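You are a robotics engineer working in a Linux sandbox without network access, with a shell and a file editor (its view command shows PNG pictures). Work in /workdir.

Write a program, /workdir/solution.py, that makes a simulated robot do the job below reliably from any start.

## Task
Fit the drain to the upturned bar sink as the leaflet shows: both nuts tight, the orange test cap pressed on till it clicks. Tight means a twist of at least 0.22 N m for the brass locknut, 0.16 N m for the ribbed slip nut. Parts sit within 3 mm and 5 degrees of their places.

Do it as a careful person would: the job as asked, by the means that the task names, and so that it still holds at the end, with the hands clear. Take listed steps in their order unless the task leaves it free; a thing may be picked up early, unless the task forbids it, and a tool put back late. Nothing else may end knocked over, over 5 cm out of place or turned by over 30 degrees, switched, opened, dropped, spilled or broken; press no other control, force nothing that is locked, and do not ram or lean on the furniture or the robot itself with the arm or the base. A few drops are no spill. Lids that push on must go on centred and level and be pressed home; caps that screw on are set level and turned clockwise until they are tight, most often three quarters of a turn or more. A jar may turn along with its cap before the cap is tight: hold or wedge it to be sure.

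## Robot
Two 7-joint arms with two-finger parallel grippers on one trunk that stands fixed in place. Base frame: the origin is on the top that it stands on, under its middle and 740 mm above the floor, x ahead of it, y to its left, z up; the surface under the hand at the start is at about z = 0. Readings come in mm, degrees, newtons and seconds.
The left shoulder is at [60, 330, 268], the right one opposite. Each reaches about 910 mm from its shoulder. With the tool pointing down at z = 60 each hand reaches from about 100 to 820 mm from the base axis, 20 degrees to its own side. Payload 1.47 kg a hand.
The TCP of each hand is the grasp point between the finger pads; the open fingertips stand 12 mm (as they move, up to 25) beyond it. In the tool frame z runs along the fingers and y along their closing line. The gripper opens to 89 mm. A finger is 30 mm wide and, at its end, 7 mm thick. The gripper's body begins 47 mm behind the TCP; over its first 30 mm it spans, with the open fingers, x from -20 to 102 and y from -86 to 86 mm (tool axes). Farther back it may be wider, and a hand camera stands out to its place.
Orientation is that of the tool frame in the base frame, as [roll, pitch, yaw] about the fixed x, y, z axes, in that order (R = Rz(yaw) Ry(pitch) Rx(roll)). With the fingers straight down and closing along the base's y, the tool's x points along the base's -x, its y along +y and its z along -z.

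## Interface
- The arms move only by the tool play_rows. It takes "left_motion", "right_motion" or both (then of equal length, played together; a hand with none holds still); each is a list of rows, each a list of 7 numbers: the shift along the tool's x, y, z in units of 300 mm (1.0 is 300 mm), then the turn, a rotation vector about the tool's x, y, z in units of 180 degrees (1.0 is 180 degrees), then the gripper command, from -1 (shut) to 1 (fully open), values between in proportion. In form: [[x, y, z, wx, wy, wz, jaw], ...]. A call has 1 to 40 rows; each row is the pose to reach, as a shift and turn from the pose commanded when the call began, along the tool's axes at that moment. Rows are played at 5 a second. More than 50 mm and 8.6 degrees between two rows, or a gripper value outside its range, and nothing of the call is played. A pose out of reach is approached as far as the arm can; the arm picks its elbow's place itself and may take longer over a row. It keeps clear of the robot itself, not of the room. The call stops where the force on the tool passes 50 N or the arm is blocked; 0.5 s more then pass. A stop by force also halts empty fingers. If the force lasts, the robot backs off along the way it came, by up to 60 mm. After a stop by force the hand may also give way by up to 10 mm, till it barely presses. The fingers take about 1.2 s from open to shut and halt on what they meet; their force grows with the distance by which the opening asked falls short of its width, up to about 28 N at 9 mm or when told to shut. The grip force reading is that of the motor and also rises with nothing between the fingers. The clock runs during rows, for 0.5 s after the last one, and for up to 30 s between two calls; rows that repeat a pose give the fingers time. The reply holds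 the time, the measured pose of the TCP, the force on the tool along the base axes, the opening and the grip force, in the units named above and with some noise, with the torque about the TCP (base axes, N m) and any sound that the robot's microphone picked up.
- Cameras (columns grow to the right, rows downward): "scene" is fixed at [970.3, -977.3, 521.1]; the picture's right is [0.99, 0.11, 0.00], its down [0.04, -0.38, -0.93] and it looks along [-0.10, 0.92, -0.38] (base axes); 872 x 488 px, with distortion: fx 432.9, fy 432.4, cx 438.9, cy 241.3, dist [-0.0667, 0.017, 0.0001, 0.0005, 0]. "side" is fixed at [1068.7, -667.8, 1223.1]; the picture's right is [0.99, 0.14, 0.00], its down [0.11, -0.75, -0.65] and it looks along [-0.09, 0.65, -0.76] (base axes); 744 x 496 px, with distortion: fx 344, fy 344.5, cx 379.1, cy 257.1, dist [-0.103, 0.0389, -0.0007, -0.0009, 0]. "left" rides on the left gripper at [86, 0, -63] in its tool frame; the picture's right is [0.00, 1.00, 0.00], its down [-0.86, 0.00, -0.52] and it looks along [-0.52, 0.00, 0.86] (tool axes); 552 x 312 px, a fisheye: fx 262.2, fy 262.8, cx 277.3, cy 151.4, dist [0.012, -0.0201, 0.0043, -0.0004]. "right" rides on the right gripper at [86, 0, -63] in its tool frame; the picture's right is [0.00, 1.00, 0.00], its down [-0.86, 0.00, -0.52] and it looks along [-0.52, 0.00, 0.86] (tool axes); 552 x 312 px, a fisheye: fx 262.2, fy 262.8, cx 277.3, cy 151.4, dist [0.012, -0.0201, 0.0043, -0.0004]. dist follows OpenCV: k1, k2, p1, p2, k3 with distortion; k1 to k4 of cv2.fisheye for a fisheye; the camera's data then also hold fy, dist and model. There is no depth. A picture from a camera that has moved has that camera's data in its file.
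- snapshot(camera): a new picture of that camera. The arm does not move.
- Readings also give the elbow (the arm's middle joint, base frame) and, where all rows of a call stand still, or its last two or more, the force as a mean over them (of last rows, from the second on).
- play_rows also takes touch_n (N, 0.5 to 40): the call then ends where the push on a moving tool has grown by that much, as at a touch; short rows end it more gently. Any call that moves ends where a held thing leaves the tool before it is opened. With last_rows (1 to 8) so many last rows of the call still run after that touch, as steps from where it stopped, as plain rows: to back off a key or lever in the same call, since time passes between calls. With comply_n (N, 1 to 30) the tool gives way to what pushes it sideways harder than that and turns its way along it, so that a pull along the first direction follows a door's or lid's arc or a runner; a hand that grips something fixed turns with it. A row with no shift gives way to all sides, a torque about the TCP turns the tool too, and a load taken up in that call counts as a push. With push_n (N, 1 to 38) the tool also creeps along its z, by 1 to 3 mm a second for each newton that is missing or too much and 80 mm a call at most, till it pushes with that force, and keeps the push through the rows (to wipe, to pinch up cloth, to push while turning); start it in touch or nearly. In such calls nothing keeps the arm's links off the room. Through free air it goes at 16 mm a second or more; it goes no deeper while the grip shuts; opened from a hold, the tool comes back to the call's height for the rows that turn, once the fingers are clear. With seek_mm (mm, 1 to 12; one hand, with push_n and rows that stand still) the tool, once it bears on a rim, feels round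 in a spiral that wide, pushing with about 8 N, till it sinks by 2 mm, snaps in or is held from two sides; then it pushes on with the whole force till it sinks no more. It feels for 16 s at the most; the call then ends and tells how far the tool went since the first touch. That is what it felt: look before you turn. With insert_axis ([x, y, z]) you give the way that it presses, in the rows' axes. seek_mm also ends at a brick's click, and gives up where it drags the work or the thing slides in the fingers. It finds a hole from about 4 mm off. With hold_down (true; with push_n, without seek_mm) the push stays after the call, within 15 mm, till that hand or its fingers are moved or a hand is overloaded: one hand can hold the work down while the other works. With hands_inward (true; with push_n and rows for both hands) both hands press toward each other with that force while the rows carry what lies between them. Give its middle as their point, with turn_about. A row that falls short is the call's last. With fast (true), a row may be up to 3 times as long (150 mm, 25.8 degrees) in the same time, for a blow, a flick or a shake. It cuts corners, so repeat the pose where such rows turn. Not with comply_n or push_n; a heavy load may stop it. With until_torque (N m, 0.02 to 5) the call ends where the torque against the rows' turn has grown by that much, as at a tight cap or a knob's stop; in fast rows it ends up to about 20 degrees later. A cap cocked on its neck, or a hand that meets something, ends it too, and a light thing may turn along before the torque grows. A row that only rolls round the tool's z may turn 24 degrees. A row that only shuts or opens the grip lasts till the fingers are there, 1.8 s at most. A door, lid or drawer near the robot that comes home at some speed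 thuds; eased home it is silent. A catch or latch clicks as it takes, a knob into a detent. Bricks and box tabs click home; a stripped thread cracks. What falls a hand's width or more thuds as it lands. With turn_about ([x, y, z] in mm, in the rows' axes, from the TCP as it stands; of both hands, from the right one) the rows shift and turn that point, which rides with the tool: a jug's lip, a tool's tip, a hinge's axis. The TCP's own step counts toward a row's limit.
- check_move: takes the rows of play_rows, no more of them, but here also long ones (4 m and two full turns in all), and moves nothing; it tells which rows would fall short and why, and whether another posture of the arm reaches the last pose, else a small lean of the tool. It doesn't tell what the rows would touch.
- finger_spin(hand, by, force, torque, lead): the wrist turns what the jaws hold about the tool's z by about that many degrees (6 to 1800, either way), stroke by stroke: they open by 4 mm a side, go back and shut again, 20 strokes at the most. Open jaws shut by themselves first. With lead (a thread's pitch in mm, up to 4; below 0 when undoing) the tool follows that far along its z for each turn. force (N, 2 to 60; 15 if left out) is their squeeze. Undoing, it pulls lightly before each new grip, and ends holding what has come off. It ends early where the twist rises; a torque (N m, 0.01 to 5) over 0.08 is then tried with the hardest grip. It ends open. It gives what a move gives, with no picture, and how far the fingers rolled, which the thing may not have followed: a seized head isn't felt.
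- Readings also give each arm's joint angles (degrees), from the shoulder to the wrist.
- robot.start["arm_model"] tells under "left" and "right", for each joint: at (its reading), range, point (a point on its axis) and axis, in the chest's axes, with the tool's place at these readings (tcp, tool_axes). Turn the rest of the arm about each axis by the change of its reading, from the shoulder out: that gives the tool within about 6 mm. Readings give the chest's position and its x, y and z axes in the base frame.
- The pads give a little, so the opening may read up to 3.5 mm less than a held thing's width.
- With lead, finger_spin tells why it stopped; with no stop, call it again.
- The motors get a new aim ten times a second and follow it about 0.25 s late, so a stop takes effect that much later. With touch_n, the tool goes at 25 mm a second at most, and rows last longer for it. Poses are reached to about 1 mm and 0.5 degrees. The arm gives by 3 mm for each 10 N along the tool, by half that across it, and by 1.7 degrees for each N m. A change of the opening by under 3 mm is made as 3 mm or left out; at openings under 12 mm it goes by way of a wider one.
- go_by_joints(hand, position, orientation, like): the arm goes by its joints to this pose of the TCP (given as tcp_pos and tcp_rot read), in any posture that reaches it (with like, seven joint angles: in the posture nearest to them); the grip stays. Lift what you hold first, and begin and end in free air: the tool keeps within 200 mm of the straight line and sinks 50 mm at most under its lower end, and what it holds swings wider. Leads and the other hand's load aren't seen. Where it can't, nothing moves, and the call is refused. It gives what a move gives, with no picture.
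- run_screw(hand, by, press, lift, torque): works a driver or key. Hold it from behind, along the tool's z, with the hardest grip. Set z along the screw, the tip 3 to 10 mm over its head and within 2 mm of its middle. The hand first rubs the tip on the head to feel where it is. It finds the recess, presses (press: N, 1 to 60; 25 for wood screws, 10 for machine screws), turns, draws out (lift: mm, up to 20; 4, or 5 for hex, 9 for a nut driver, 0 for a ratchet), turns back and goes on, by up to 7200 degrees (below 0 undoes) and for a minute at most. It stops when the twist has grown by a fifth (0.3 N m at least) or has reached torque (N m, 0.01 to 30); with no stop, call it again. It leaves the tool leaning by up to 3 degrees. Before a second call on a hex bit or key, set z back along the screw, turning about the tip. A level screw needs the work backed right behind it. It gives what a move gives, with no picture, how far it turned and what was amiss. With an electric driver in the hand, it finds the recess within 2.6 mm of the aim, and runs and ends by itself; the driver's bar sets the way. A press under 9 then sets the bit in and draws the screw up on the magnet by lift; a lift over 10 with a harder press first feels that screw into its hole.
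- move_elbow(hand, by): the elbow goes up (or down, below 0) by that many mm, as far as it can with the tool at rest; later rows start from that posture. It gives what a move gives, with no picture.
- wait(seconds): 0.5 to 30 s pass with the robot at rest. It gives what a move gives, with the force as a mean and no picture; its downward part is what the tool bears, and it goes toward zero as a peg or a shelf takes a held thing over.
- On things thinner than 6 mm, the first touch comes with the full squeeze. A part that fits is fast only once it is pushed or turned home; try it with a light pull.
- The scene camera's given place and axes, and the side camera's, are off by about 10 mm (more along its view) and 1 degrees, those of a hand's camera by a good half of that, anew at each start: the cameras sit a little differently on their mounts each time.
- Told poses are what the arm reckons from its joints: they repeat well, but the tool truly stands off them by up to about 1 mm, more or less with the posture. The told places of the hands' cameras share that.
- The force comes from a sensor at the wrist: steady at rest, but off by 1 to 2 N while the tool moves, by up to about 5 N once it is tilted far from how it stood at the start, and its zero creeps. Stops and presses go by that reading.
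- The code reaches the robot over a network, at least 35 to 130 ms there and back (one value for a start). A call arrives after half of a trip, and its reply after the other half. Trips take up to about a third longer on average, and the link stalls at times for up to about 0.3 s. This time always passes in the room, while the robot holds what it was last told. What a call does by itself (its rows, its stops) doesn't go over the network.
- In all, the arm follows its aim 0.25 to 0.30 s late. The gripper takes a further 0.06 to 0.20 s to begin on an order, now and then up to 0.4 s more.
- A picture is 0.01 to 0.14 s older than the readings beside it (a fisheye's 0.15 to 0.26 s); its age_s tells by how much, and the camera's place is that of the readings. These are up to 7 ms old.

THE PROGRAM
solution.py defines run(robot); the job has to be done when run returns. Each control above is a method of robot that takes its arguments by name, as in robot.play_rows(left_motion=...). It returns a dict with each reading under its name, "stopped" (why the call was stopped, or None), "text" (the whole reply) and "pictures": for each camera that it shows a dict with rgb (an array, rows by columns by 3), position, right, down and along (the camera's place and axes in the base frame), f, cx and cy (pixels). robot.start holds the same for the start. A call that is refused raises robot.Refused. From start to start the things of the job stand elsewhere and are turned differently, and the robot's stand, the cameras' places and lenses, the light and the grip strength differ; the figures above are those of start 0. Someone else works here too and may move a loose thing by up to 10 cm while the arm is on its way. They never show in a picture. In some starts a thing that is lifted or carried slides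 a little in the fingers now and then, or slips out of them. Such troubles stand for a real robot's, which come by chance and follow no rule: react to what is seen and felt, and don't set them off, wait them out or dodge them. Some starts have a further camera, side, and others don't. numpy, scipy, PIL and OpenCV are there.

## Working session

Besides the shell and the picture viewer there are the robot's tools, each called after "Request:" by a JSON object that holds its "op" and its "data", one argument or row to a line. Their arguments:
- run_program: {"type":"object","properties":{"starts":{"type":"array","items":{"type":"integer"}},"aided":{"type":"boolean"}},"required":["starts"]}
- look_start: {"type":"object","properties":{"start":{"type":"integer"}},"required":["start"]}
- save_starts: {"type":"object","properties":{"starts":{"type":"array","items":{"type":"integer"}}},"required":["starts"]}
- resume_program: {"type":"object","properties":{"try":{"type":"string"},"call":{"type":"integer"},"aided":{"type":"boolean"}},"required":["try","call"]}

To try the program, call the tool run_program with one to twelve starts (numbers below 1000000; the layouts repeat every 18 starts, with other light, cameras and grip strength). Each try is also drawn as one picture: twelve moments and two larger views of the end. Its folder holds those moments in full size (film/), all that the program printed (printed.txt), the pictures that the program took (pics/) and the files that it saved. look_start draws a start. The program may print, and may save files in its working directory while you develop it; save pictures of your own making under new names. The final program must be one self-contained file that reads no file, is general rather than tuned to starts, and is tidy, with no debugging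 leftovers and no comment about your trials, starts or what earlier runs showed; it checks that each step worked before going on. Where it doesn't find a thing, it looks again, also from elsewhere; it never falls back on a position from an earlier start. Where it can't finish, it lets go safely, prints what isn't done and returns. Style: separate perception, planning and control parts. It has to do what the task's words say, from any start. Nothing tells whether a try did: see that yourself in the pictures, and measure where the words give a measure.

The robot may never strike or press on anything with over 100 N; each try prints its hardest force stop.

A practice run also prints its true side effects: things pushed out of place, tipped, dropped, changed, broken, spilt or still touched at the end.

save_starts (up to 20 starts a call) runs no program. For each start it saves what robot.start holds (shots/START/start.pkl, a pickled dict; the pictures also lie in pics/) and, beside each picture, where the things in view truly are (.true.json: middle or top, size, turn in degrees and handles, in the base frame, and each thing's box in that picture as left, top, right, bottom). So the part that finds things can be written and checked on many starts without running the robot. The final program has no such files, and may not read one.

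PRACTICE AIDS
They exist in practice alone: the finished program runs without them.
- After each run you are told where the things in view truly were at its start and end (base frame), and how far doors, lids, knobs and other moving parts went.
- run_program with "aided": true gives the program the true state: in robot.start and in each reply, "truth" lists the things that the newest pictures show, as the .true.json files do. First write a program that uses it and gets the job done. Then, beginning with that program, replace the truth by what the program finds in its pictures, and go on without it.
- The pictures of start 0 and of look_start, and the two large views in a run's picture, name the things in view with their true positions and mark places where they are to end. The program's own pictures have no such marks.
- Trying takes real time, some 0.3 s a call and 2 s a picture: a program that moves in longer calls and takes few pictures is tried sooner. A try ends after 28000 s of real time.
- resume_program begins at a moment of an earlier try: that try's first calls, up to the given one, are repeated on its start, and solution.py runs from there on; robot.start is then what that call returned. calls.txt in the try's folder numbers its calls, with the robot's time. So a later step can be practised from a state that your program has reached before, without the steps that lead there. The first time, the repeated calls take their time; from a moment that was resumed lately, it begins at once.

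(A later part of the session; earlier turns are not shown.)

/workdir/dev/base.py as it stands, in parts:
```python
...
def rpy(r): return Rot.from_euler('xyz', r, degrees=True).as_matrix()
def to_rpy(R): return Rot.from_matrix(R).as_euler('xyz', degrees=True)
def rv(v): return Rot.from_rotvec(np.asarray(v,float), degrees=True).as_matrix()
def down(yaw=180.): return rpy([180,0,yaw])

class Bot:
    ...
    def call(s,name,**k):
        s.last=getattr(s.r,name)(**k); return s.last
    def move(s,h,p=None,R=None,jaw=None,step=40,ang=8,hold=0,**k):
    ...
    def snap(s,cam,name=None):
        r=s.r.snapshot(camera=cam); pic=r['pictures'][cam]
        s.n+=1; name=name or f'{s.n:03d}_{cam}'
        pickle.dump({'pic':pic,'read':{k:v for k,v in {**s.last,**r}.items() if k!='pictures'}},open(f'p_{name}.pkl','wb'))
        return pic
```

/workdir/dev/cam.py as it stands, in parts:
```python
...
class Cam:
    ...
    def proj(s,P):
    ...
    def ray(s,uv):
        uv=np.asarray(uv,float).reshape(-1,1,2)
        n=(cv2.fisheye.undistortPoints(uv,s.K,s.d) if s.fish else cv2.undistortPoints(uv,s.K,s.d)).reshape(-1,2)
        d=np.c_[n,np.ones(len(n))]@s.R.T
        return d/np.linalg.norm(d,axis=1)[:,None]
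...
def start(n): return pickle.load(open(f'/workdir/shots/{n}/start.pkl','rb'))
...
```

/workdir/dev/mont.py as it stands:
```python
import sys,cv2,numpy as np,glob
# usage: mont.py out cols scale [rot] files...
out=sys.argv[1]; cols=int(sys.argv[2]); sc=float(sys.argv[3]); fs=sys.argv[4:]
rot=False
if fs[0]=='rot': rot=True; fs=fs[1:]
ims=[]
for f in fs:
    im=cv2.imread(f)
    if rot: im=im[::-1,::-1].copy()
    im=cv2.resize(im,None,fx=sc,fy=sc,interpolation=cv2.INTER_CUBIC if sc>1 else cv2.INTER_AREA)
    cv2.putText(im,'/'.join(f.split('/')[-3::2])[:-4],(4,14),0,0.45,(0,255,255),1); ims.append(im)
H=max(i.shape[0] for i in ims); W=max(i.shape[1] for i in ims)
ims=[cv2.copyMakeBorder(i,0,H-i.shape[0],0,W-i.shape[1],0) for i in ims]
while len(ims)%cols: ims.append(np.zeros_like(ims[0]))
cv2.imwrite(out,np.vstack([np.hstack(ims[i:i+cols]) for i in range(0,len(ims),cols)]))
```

View /workdir/pics/m.png

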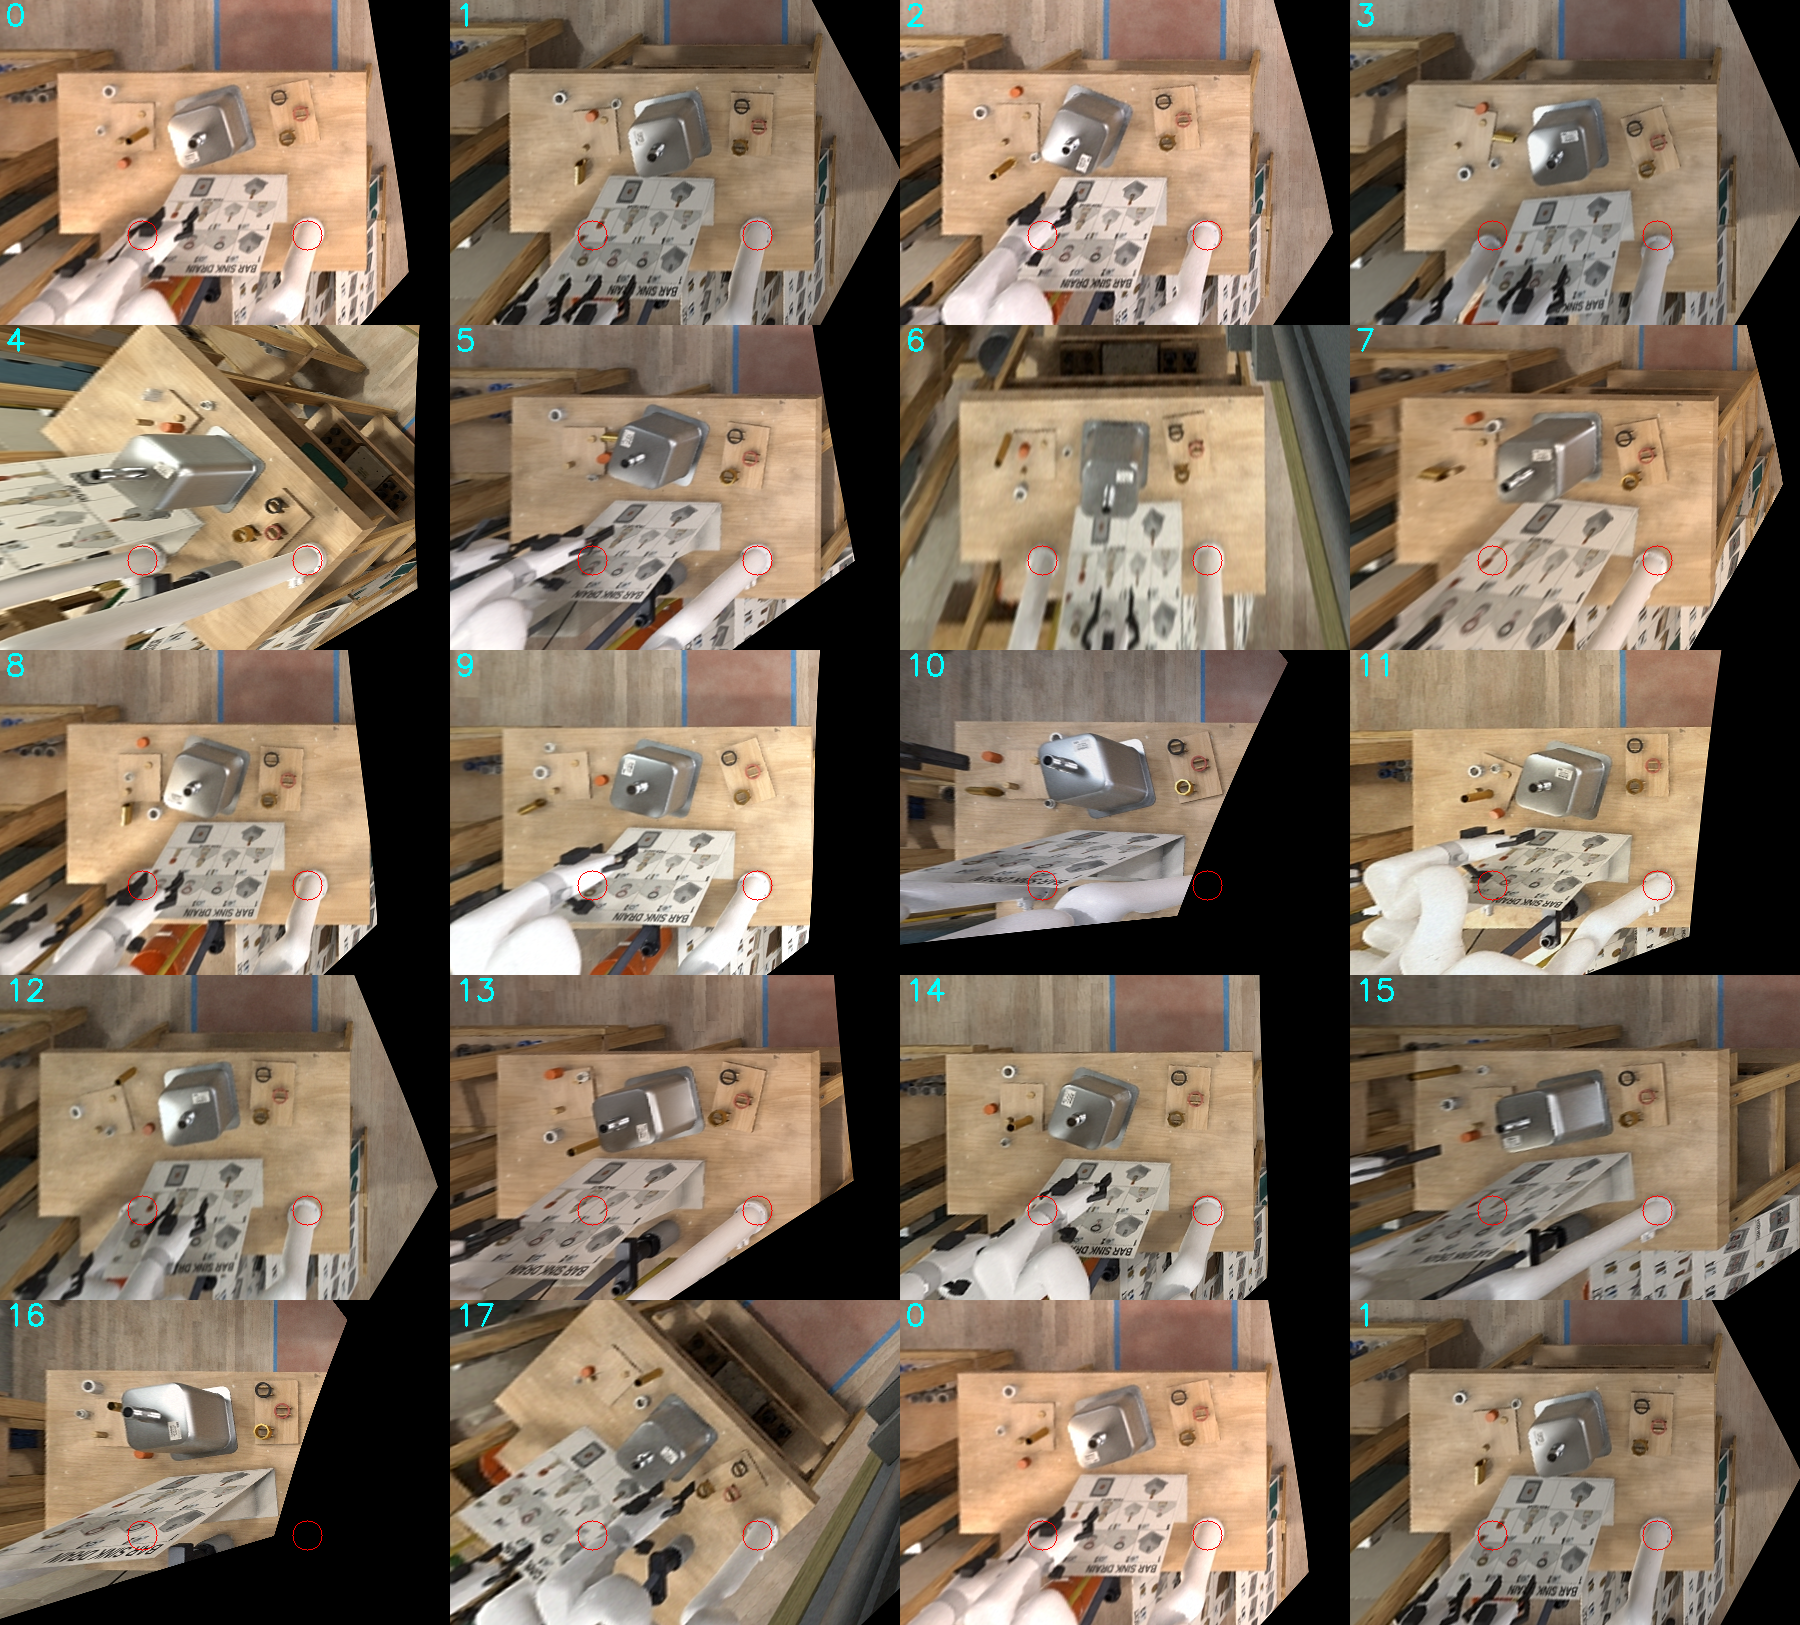

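```bash
cd /workdir; pip list 2>/dev/null | head -50; which gcc g++ cc; cat >> dev/base.py <<'EOF'

from scipy.optimize import least_squares
class Kin:
    def __init__(s,start,h):
        m=start['arm_model'][h]; c=np.array(start['chest position'],float)
        s.at=np.array(m['at'],float); s.pt=np.array(m['point'],float)+c; s.ax=np.array(m['axis'],float); s.ax/=np.linalg.norm(s.ax,axis=1)[:,None]
        s.tcp=np.array(m['tcp'],float)+c; s.R=rpy(start[h+'_tcp_rot']); s.lim=np.array(m['range'],float); s.sg=np.sign(s.ax[0][2])
    def fk(s,q,pts=False):
        R=np.eye(3); t=np.zeros(3); P=[]
        for i in range(7):
            P.append(R@s.pt[i]+t)
            Q=rv(s.ax[i]*(q[i]-s.at[i])); t=t+R@(s.pt[i]-Q@s.pt[i]); R=R@Q
        if pts: return np.array(P)
        return R@s.tcp+t, R@s.R
    def ik(s,p,R,j3=0.):
        d=np.array(p[:2])-s.pt[0][:2]; a=np.degrees(np.arctan2(d[1],d[0])); yaw=np.degrees(np.arctan2(R[1,0],R[0,0]))
        j7=(s.sg*(a-yaw)+180)%360-180
        q0=np.array([s.sg*a,0,100,0,80,j7])
        full=lambda x: np.r_[x[:2],j3,x[2:]]
        def f(x):
            pp,RR=s.fk(full(x)); return np.r_[pp-p,Rot.from_matrix(RR@R.T).as_rotvec()*200]
        r=least_squares(f,q0); return full(r.x),np.linalg.norm(r.fun)
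def goj(b,h,p,R,j3=0.):
    q,e=Kin(b.r.start,h).ik(np.array(p,float),R,j3)
    r=b.call('go_by_joints',hand=h,position=[float(x) for x in p],orientation=[float(x) for x in to_rpy(R)],like=[float(x) for x in q])
    print('goj',h,np.round(q,1),round(e,1),'->',r[h+'_joint angles'],r[h+'_elbow'],r[h+'_tcp_pos'],r[h+'_tcp_rot'],r['stopped'],r['time'])
    return r
EOF
cat dev/base.py > solution.py; cat >> solution.py <<'EOF'
def run(robot):
    b=Bot(robot)
    T={t['name']:np.array(t['centre']) for t in robot.start['truth']}
    r=goj(b,'left',[480,330,300],down(-90)); print(r['text'])
    b.snap('left'); b.snap('scene')
    goj(b,'left',[480,380,300],down(0))
    b.snap('left')
    for n in ('test cap','tailpiece washer','ribbed slip nut','flanged tailpiece'):
        p=T[n]
        goj(b,'left',[p[0],p[1],200],down(0))
        z=40 if 'flanged' not in n else 110
        r=b.move('left',[p[0],p[1],z],down(0)); b.snap('left')
        print(r['left_joint angles'],r['left_elbow'])
        r=b.move('left',[p[0],p[1],z+5],down(-60)); b.snap('left')
        print(r['left_joint angles'],r['left_elbow'])
        R=down(-60)@rv([0,-35,0])
        r=b.move('left',np.array([p[0],p[1],z+10])+down(-60)@[10,0,0],R); b.snap('left')
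        print(r['left_joint angles'],r['left_elbow'])
        b.move('left',[p[0],p[1],200],down(0))
EOF
```

```text
which: no gcc in (/usr/local/sbin:/usr/local/bin:/usr/sbin:/usr/bin:/sbin:/bin)
which: no g++ in (/usr/local/sbin:/usr/local/bin:/usr/sbin:/usr/bin:/sbin:/bin)
which: no cc in (/usr/local/sbin:/usr/local/bin:/usr/sbin:/usr/bin:/sbin:/bin)
```

Request:
{"op": "run_program", "data": {
  "starts": [0],
  "aided": true
}}

```text
start 0: the program ran to its end; ended at 35 s after 37 calls; force stops 0; side effects: none; picture: runs/005_start0/film.png
truly, at the start (base frame, mm): upturned bar sink middle [492.0, 37.0, 70.0], turned -74.0 degrees; rubber gasket middle [609.0, -223.0, 23.0], turned 101.0 degrees; friction ring middle [544.0, -308.0, 22.0], turned 101.0 degrees; tailpiece washer middle [474.0, 485.0, 6.0], turned 35.0 degrees; flanged tailpiece middle [472.0, 310.0, 47.0], turned 163.0 degrees; brass locknut middle [452.0, -255.0, 27.0], turned 101.0 degrees; ribbed slip nut middle [633.0, 443.0, 9.0], turned -54.0 degrees; test cap middle [346.0, 393.0, 10.0], turned -162.0 degrees; leaflet middle [199.0, -36.0, 133.0], turned 90.0 degrees; pipe board middle [490.0, 360.0, 15.0], turned 90.0 degrees; ring board middle [537.0, -273.0, 11.0], turned 101.0 degrees
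truly, at the end (base frame, mm): upturned bar sink middle [492.0, 37.0, 70.0], turned -74.0 degrees; rubber gasket middle [609.0, -223.0, 23.0], turned 101.0 degrees; friction ring middle [544.0, -308.0, 22.0], turned 101.0 degrees; tailpiece washer middle [474.0, 485.0, 6.0], turned 35.0 degrees; flanged tailpiece middle [472.0, 310.0, 47.0], turned 163.0 degrees; brass locknut middle [452.0, -255.0, 27.0], turned 101.0 degrees; ribbed slip nut middle [633.0, 443.0, 9.0], turned -54.0 degrees; test cap middle [346.0, 393.0, 10.0], turned -162.0 degrees; pipe board middle [490.0, 360.0, 15.0], turned 90.0 degrees; leaflet middle [199.0, -36.0, 133.0], turned 90.0 degrees; ring board middle [537.0, -273.0, 11.0], turned 101.0 degrees
ed one
[-12.4, -35.6, -1.4, 159.9, -1.3, 54.3, -28.6] [-65.0, 304.0, 537.0]
stopped stopped in row 2 (left hand): the arm was blocked (upper arm on something outside); the commanded pose is now the measured one
[-12.4, -35.7, -1.2, 160.0, -1.6, 53.7, -28.7] [-64.9, 303.0, 536.9]
stopped stopped in row 2 (left hand): the arm was blocked (upper arm on something outside); the commanded pose is now the measured one
goj left [-11.2  23.3   0.   90.9  -0.   65.9 -11.2] 0.0 -> [-12.5, -35.7, -1.1, 159.2, -1.6, 53.7, -28.3] [-65.2, 303.0, 536.9] [339.8, 399.4, 169.3] [-178.1, -2.2, -15.8] stopped (left hand): the arm was blocked (upper arm on something outside); the commanded pose is now the measured one 23.5
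stopped stopped in row 2 (left hand): the arm was blocked (upper arm on something outside); the commanded pose is now the measured one
[-12.7, -37.9, -1.3, 161.1, -1.8, 53.3, -28.5] [-75.0, 301.1, 531.0]
stopped stopped in row 2 (left hand): the arm was blocked (upper arm on something outside); the commanded pose is now the measured one
[-12.1, -35.6, -1.7, 160.1, -1.9, 51.2, -29.9] [-65.0, 304.9, 536.8]
stopped stopped in row 2 (left hand): the arm was blocked (upper arm on something outside); the commanded pose is now the measured one
[-12.0, -35.6, -1.6, 160.0, -2.0, 51.0, -30.2] [-66.0, 305.1, 537.0]
stopped stopped in row 2 (left hand): the arm was blocked (upper arm on something outside); the commanded pose is now the measured one
goj left [  2.8  -9.    0.  131.5   0.   57.5   2.7] 0.0 -> [-12.2, -37.9, -1.6, 161.5, -2.0, 51.2, -29.6] [-76.0, 302.1, 531.1] [339.4, 400.0, 167.7] [-176.8, -4.2, -17.5] stopped (left hand): the arm was blocked (upper arm on something outside); the commanded pose is now the measured one 30.2
stopped stopped in row 2 (left hand): the arm was blocked (upper arm on something outside); the commanded pose is now the measured one
[-11.8, -37.9, -0.6, 162.5, -1.6, 50.2, -27.7] [-76.0, 302.0, 531.9]
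stopped stopped in row 2 (left hand): the arm was blocked (upper arm on something outside); the commanded pose is now the measured one
[-10.1, -35.4, -0.4, 161.4, -1.4, 48.7, -29.6] [-65.1, 307.9, 537.2]
stopped stopped in row 2 (left hand): the arm was blocked (upper arm on something outside); the commanded pose is now the measured one
[-10.0, -35.5, 0.0, 161.3, -1.7, 48.5, -29.5] [-65.1, 307.9, 537.2]
stopped stopped in row 2 (left hand): the arm was blocked (upper arm on something outside); the commanded pose is now the measured one
```

```bash
cd /workdir; cat runs/005_start0/printed.txt | head -50; cat runs/005_start0/calls.txt | head -20; python3 dev/mont.py pics/m.png 2 1.3 runs/005_start0/pics/00[1-9]_*.png runs/005_start0/film/11*
```

```text
goj left [ -0.  -11.4   0.  117.3  -0.   74.2 -90. ] 0.0 -> [13.6, -38.2, 7.4, 135.5, 5.9, 82.2, -133.3] [-77.9, 356.0, 531.0] [322.4, 208.1, 315.2] [-179.0, -0.8, -151.9] stopped (left hand): the arm was blocked (upper arm on something outside); the commanded pose is now the measured one 2.3
time: 2.3
left_tcp_pos: [322.4, 208.1, 315.2]
left_tcp_rot: [-179.0, -0.8, -151.9]
left_ft_force: [0.0, 0.1, -0.1]
left_wrist_torque: [-0.02, 0.01, 0.01]
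left_width: 88.8
left_finger_force: 0.0
left_joint angles: [13.6, -38.2, 7.4, 135.5, 5.9, 82.2, -133.3]
left_elbow: [-77.9, 356.0, 531.0]
right_tcp_pos: [389.3, -42.5, 330.8]
right_tcp_rot: [-180.0, 0.0, 180.0]
right_ft_force: [0.0, 0.0, -0.2]
right_wrist_torque: [0.0, 0.0, 0.0]
right_width: 88.8
right_finger_force: 0.1
right_joint angles: [37.3, -8.2, 3.5, 109.0, 0.5, 79.2, -139.3]
right_elbow: [65.9, -321.1, 566.1]
the left upper arm leant on something, up to 64 N
chest position: [-0.0, -0.2, 267.9]
chest axes: [[1.0, 0.0, 0.0], [0.0, 1.0, 0.0], [0.0, 0.0, 1.0]]
stops so far: 1
stopped (left hand): the arm was blocked (upper arm on something outside); the commanded pose is now the measured one
goj left [ -6.8 -10.8   0.  116.6  -0.   74.2  -6.8] 0.0 -> [11.6, -38.1, 6.9, 135.6, 5.7, 81.5, -119.3] [-77.9, 351.8, 530.9] [330.6, 219.5, 316.0] [-178.6, -0.8, -135.5] stopped (left hand): the arm was blocked (upper arm on something outside); the commanded pose is now the measured one 4.8
goj left [-12.4 -34.3   0.  152.3  -0.   62.  -12.5] 0.0 -> [-8.2, -37.8, 0.7, 151.6, 1.3, 65.6, -31.8] [-77.0, 310.1, 532.0] [342.9, 364.3, 218.4] [179.7, -0.9, -23.6] stopped (left hand): the arm was blocked (upper arm on something outside); the commanded pose is now the measured one 8.3
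stopped stopped in row 3 (left hand): the arm was blocked (upper arm on something outside); the commanded pose is now the measured one
[-9.6, -37.8, 0.7, 157.8, 1.4, 59.5, -28.8] [-75.8, 306.0, 532.0]
stopped stopped in row 3 (left hand): the arm was blocked (upper arm on something outside); the commanded pose is now the measured one
[-8.7, -37.8, -1.1, 161.7, 0.1, 55.7, -34.6] [-77.1, 310.0, 531.9]
stopped stopped in row 2 (left hand): the arm was blocked (upper arm on something outside); the commanded pose is now the measured one
[-8.4, -35.3, 0.1, 161.0, -1.5, 55.1, -34.8] [-65.1, 310.9, 537.0]
stopped stopped in row 4 (left hand): the arm was blocked (upper arm on something outside); the commanded pose is now the measured one
goj left [-20.5  -3.4   0.  125.5  -0.   57.9 -20.6] 0.0 -> [-12.1, -37.9, 0.1, 158.5, -0.4, 58.9, -26.0] [-75.0, 301.1, 532.1] [327.6, 388.1, 177.7] [-179.4, -0.3, -14.2] stopped (left hand): the arm was blocked (upper arm on something outside); the commanded pose is now the measured one 17.5
stopped stopped in row 2 (left hand): the arm was blocked (upper arm on something outside); the commanded pose is now the measured one
[-12.7, -37.8, -0.5, 160.2, -0.8, 56.7, -26.2] [-74.8, 300.2, 532.1]
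stopped stopped in row 2 (left hand): the arm was blocked (upper arm on something outside); the commanded pose is now the measured one
[-12.4, -35.6, -1.4, 159.9, -1.3, 54.3, -28.6] [-65.0, 304.0, 537.0]
stopped stopped in row 2 (left hand): the arm was blocked (upper arm on something outside); the commanded pose is now the measured one
[-12.4, -35.7, -1.2, 160.0, -1.6, 53.7, -28.7] [-64.9, 303.0, 536.9]
stopped stopped in row 2 (left hand): the arm was blocked (upper arm on something outside); the commanded pose is now the measured one
goj left [-11.2  23.3   0.   90.9  -0.   65.9 -11.2] 0.0 -> [-12.5, -35.7, -1.1, 159.2, -1.6, 53.7, -28.3] [-65.2, 303.0, 536.9] [339.8, 399.4, 169.3] [-178.1, -2.2, -15.8] stopped (left hand): the arm was blocked (upper arm on something outside); the commanded pose is now the measured one 23.5
stopped stopped in row 2 (left hand): the arm was blocked (upper arm on something outside); the commanded pose is now the measured one
[-12.7, -37.9, -1.3, 161.1, -1.8, 53.3, -28.5] [-75.0, 301.1, 531.0]
stopped stopped in row 2 (left hand): the arm was blocked (upper arm on something outside); the commanded pose is now the measured one
[-12.1, -35.6, -1.7, 160.1, -1.9, 51.2, -29.9] [-65.0, 304.9, 536.8]
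stopped stopped in row 2 (left hand): the arm was blocked (upper arm on something outside); the commanded pose is now the measured one
[-12.0, -35.6, -1.6, 160.0, -2.0, 51.0, -30.2] [-66.0, 305.1, 537.0]
stopped stopped in row 2 (left hand): the arm was blocked (upper arm on something outside); the commanded pose is now the measured one
goj left [  2.8  -9.    0.  131.5   0.   57.5   2.7] 0.0 -> [-12.2, -37.9, -1.6, 161.5, -2.0, 51.2, -29.6] [-76.0, 302.1, 531.1] [339.4, 400.0, 167.7] [-176.8, -4.2, -17.5] stopped (left hand): the arm was blocked (upper arm on something outside); the commanded pose is now the measured one 30.2
stopped stopped in row 2 (left hand): the arm was blocked (upper arm on something outside); the commanded pose is now the measured one
1 2.3 s go_by_joints
2 2.4 s snapshot
3 2.5 s snapshot
4 4.8 s go_by_joints
5 5.0 s snapshot
6 8.3 s go_by_joints
7 10.3 s play_rows
8 10.4 s snapshot
9 12.3 s play_rows
10 12.4 s snapshot
11 13.4 s play_rows
12 13.6 s snapshot
13 15.7 s play_rows
14 17.5 s go_by_joints
15 19.3 s play_rows
16 19.4 s snapshot
17 20.4 s play_rows
18 20.6 s snapshot
19 21.5 s play_rows
20 21.6 s snapshot
```

View /workdir/pics/m.png

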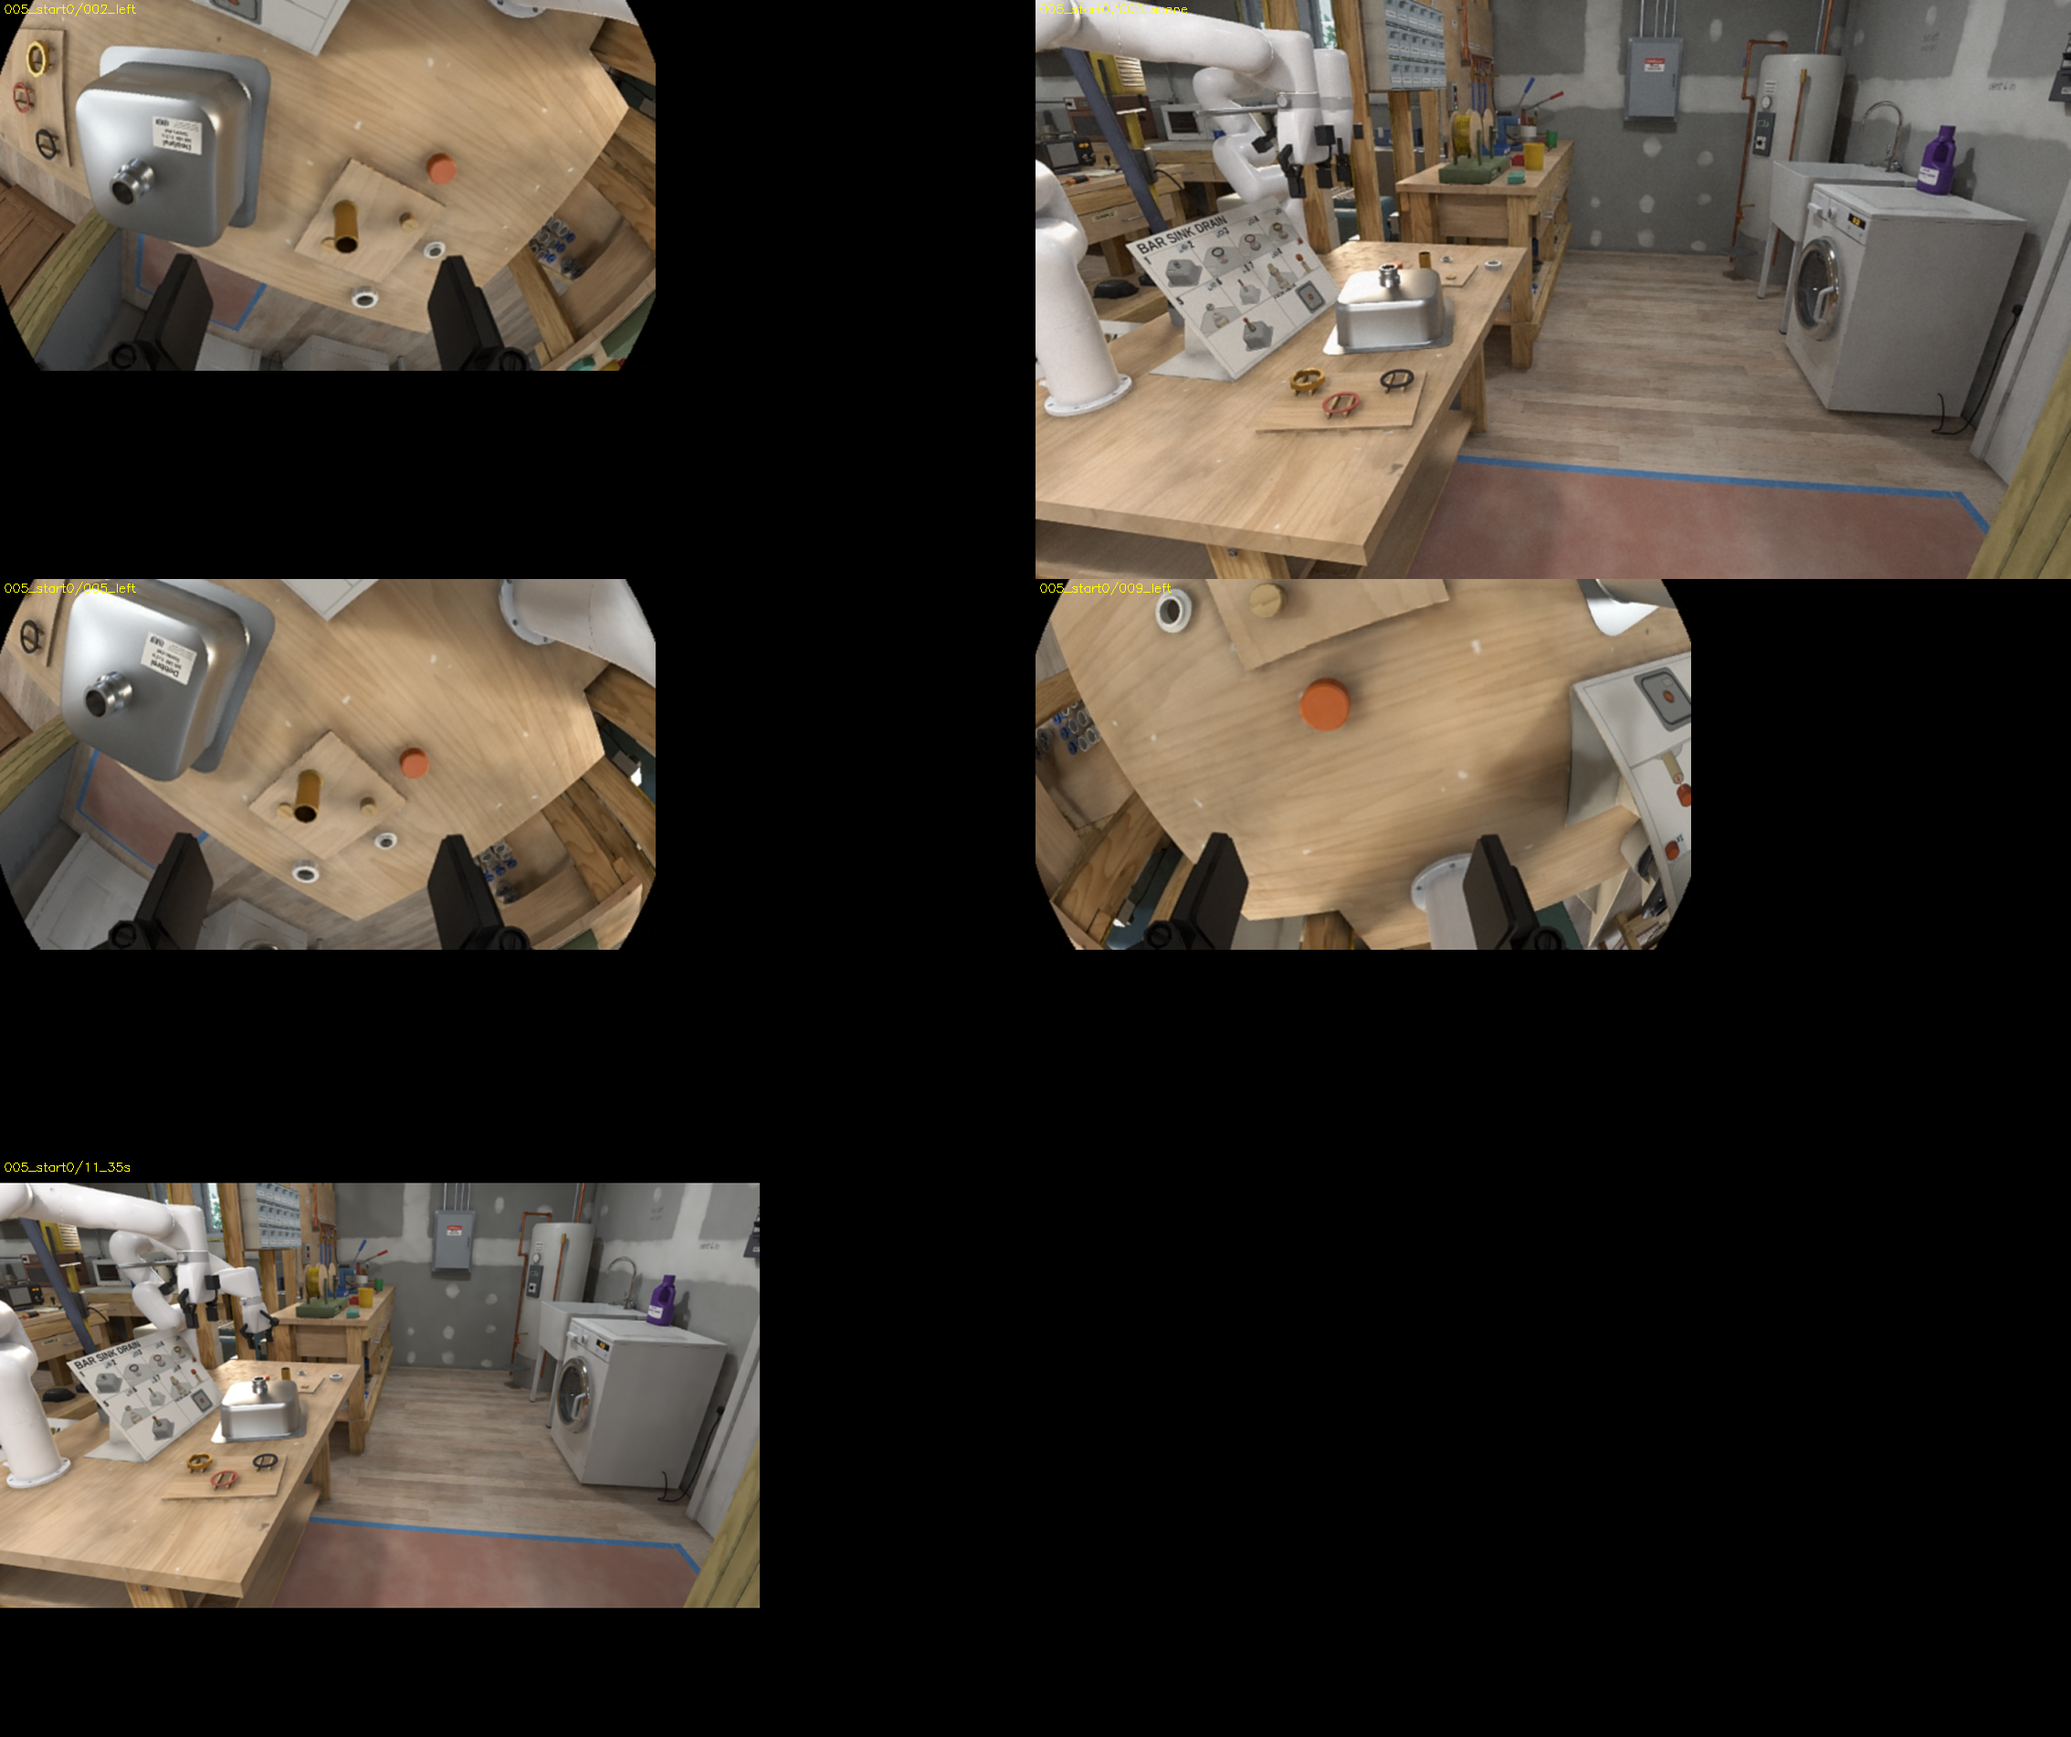

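```bash
cd /workdir; python3 -c "
import sys; sys.path.insert(0,'dev')
from cam import *
ims=[]
for s in range(18):
    d=start(s)
    for k in ('scene','side'):
        c=Cam(d['pictures'][k]); u=c.proj([0,330,500.])
        w=260*c.K[0,0]/np.linalg.norm(c.c-[0,330,500])*1.6
        M=np.array([[w*2/320,0,u[0]-w],[0,w*2/320,u[1]-w]])
        im=cv2.warpAffine(c.rgb,M,(320,320),flags=cv2.INTER_CUBIC|cv2.WARP_INVERSE_MAP)[...,::-1].copy()
        cv2.putText(im,str(s),(5,25),0,1,(0,255,255),2);ims.append(im)
cv2.imwrite('pics/m.png',np.vstack([np.hstack(ims[i*6:i*6+6]) for i in range(6)]))
d=start(0); a=Cam(d['pictures']['side']); b=Cam(d['pictures']['scene'])
def tri(u,v):
    p=a.ray([u])[0]; q=b.ray([v])[0]
    t=np.linalg.lstsq(np.c_[p,-q],(b.c-a.c),rcond=None)[0]; return a.c+t[0]*p, b.c+t[1]*q
print(tri((123,196),(136,95)))
for s in range(18):
    d=start(s); print(s,d['left_joint angles'],d['left_elbow'],d['right_joint angles'])
"
```

```text
(array([  0.49615666, 147.70383809, 458.14675596]), array([ -1.20622269, 146.27932128, 459.00535645]))
0 [19.3, -46.8, 11.0, 140.9, 8.0, 85.6, -153.6] [-112.1, 378.9, 506.1] [37.3, -8.2, 3.5, 108.9, 0.5, 79.2, -139.3]
1 [19.5, -46.0, 10.0, 135.8, 7.3, 89.8, -153.5] [-108.0, 379.9, 509.1] [42.9, -16.1, 4.8, 109.0, 1.3, 87.1, -132.5]
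2 [21.1, -40.4, -1.6, 121.9, -1.1, 98.4, -160.2] [-78.9, 385.1, 524.9] [33.4, 11.9, 9.5, 89.6, -2.0, 78.7, -136.9]
3 [17.0, -39.6, 2.6, 130.8, 1.6, 88.9, -161.1] [-81.2, 371.2, 527.1] [52.9, -18.2, -14.6, 110.6, -4.5, 87.0, -140.8]
4 [71.1, -38.0, -28.2, 115.8, -17.1, 98.4, -134.4] [36.8, 474.0, 527.0] [75.3, -40.9, -50.8, 113.7, -30.6, 94.4, -150.1]
5 [3.5, -40.3, 4.2, 151.9, 3.2, 76.4, 0.3] [-89.9, 335.2, 525.0] [40.0, -12.4, -1.4, 118.3, -0.3, 74.1, -141.3]
6 [20.2, -48.5, 9.7, 141.5, 7.3, 86.6, -153.8] [-117.2, 386.0, 501.0] [28.5, 5.0, 9.1, 99.1, -0.8, 76.0, -142.2]
7 [-88.3, -41.7, 25.1, 133.8, 16.4, 85.3, 109.6] [77.0, 169.9, 518.1] [37.5, -11.4, 1.4, 116.1, 0.2, 75.3, -141.2]
8 [17.4, -39.7, 0.8, 121.5, 0.5, 98.2, -161.9] [-80.1, 373.0, 526.9] [37.7, -4.0, 4.5, 92.4, 0.2, 91.4, -137.7]
9 [-40.3, -50.4, 31.8, 119.9, 24.8, 104.4, 167.8] [-73.1, 180.8, 489.2] [42.7, -13.2, -4.1, 117.3, -0.9, 75.9, -141.1]
10 [20.1, -40.0, 10.5, 125.0, 6.7, 94.5, -151.4] [-83.0, 372.0, 526.3] [56.8, -21.0, -18.6, 118.1, -6.6, 81.9, -139.7]
11 [21.2, -40.7, -1.0, 128.0, -0.7, 92.7, -159.6] [-81.0, 385.9, 524.0] [53.6, -17.9, -15.6, 122.4, -4.9, 74.9, -140.0]
12 [13.0, -38.8, 4.5, 124.2, 2.8, 94.6, -163.3] [-79.8, 358.1, 529.0] [37.1, -8.1, 3.8, 112.5, 0.6, 75.6, -139.3]
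13 [12.3, -38.3, 4.4, 120.7, 2.8, 97.6, -163.8] [-78.1, 355.9, 529.9] [43.5, -13.4, -5.0, 109.1, -1.1, 84.2, -141.3]
14 [27.9, -47.3, 4.5, 138.8, 3.3, 88.4, -149.1] [-101.0, 410.9, 505.0] [45.5, -14.1, -6.9, 116.9, -1.7, 77.1, -140.9]
15 [21.1, -46.9, 8.1, 133.3, 5.9, 93.3, -153.1] [-108.9, 387.0, 506.0] [3.9, 5.5, 25.8, 98.3, -2.4, 76.8, -149.8]
16 [32.0, -44.2, -8.7, 140.2, -6.1, 83.8, -153.6] [-77.1, 424.9, 514.0] [42.3, -16.5, 4.8, 106.9, 1.3, 89.6, -133.1]
17 [53.6, -31.9, -18.8, 124.0, -9.7, 86.5, -141.9] [7.0, 431.0, 542.9] [111.9, -46.2, -74.4, 89.4, -45.3, 101.6, -147.6]
```

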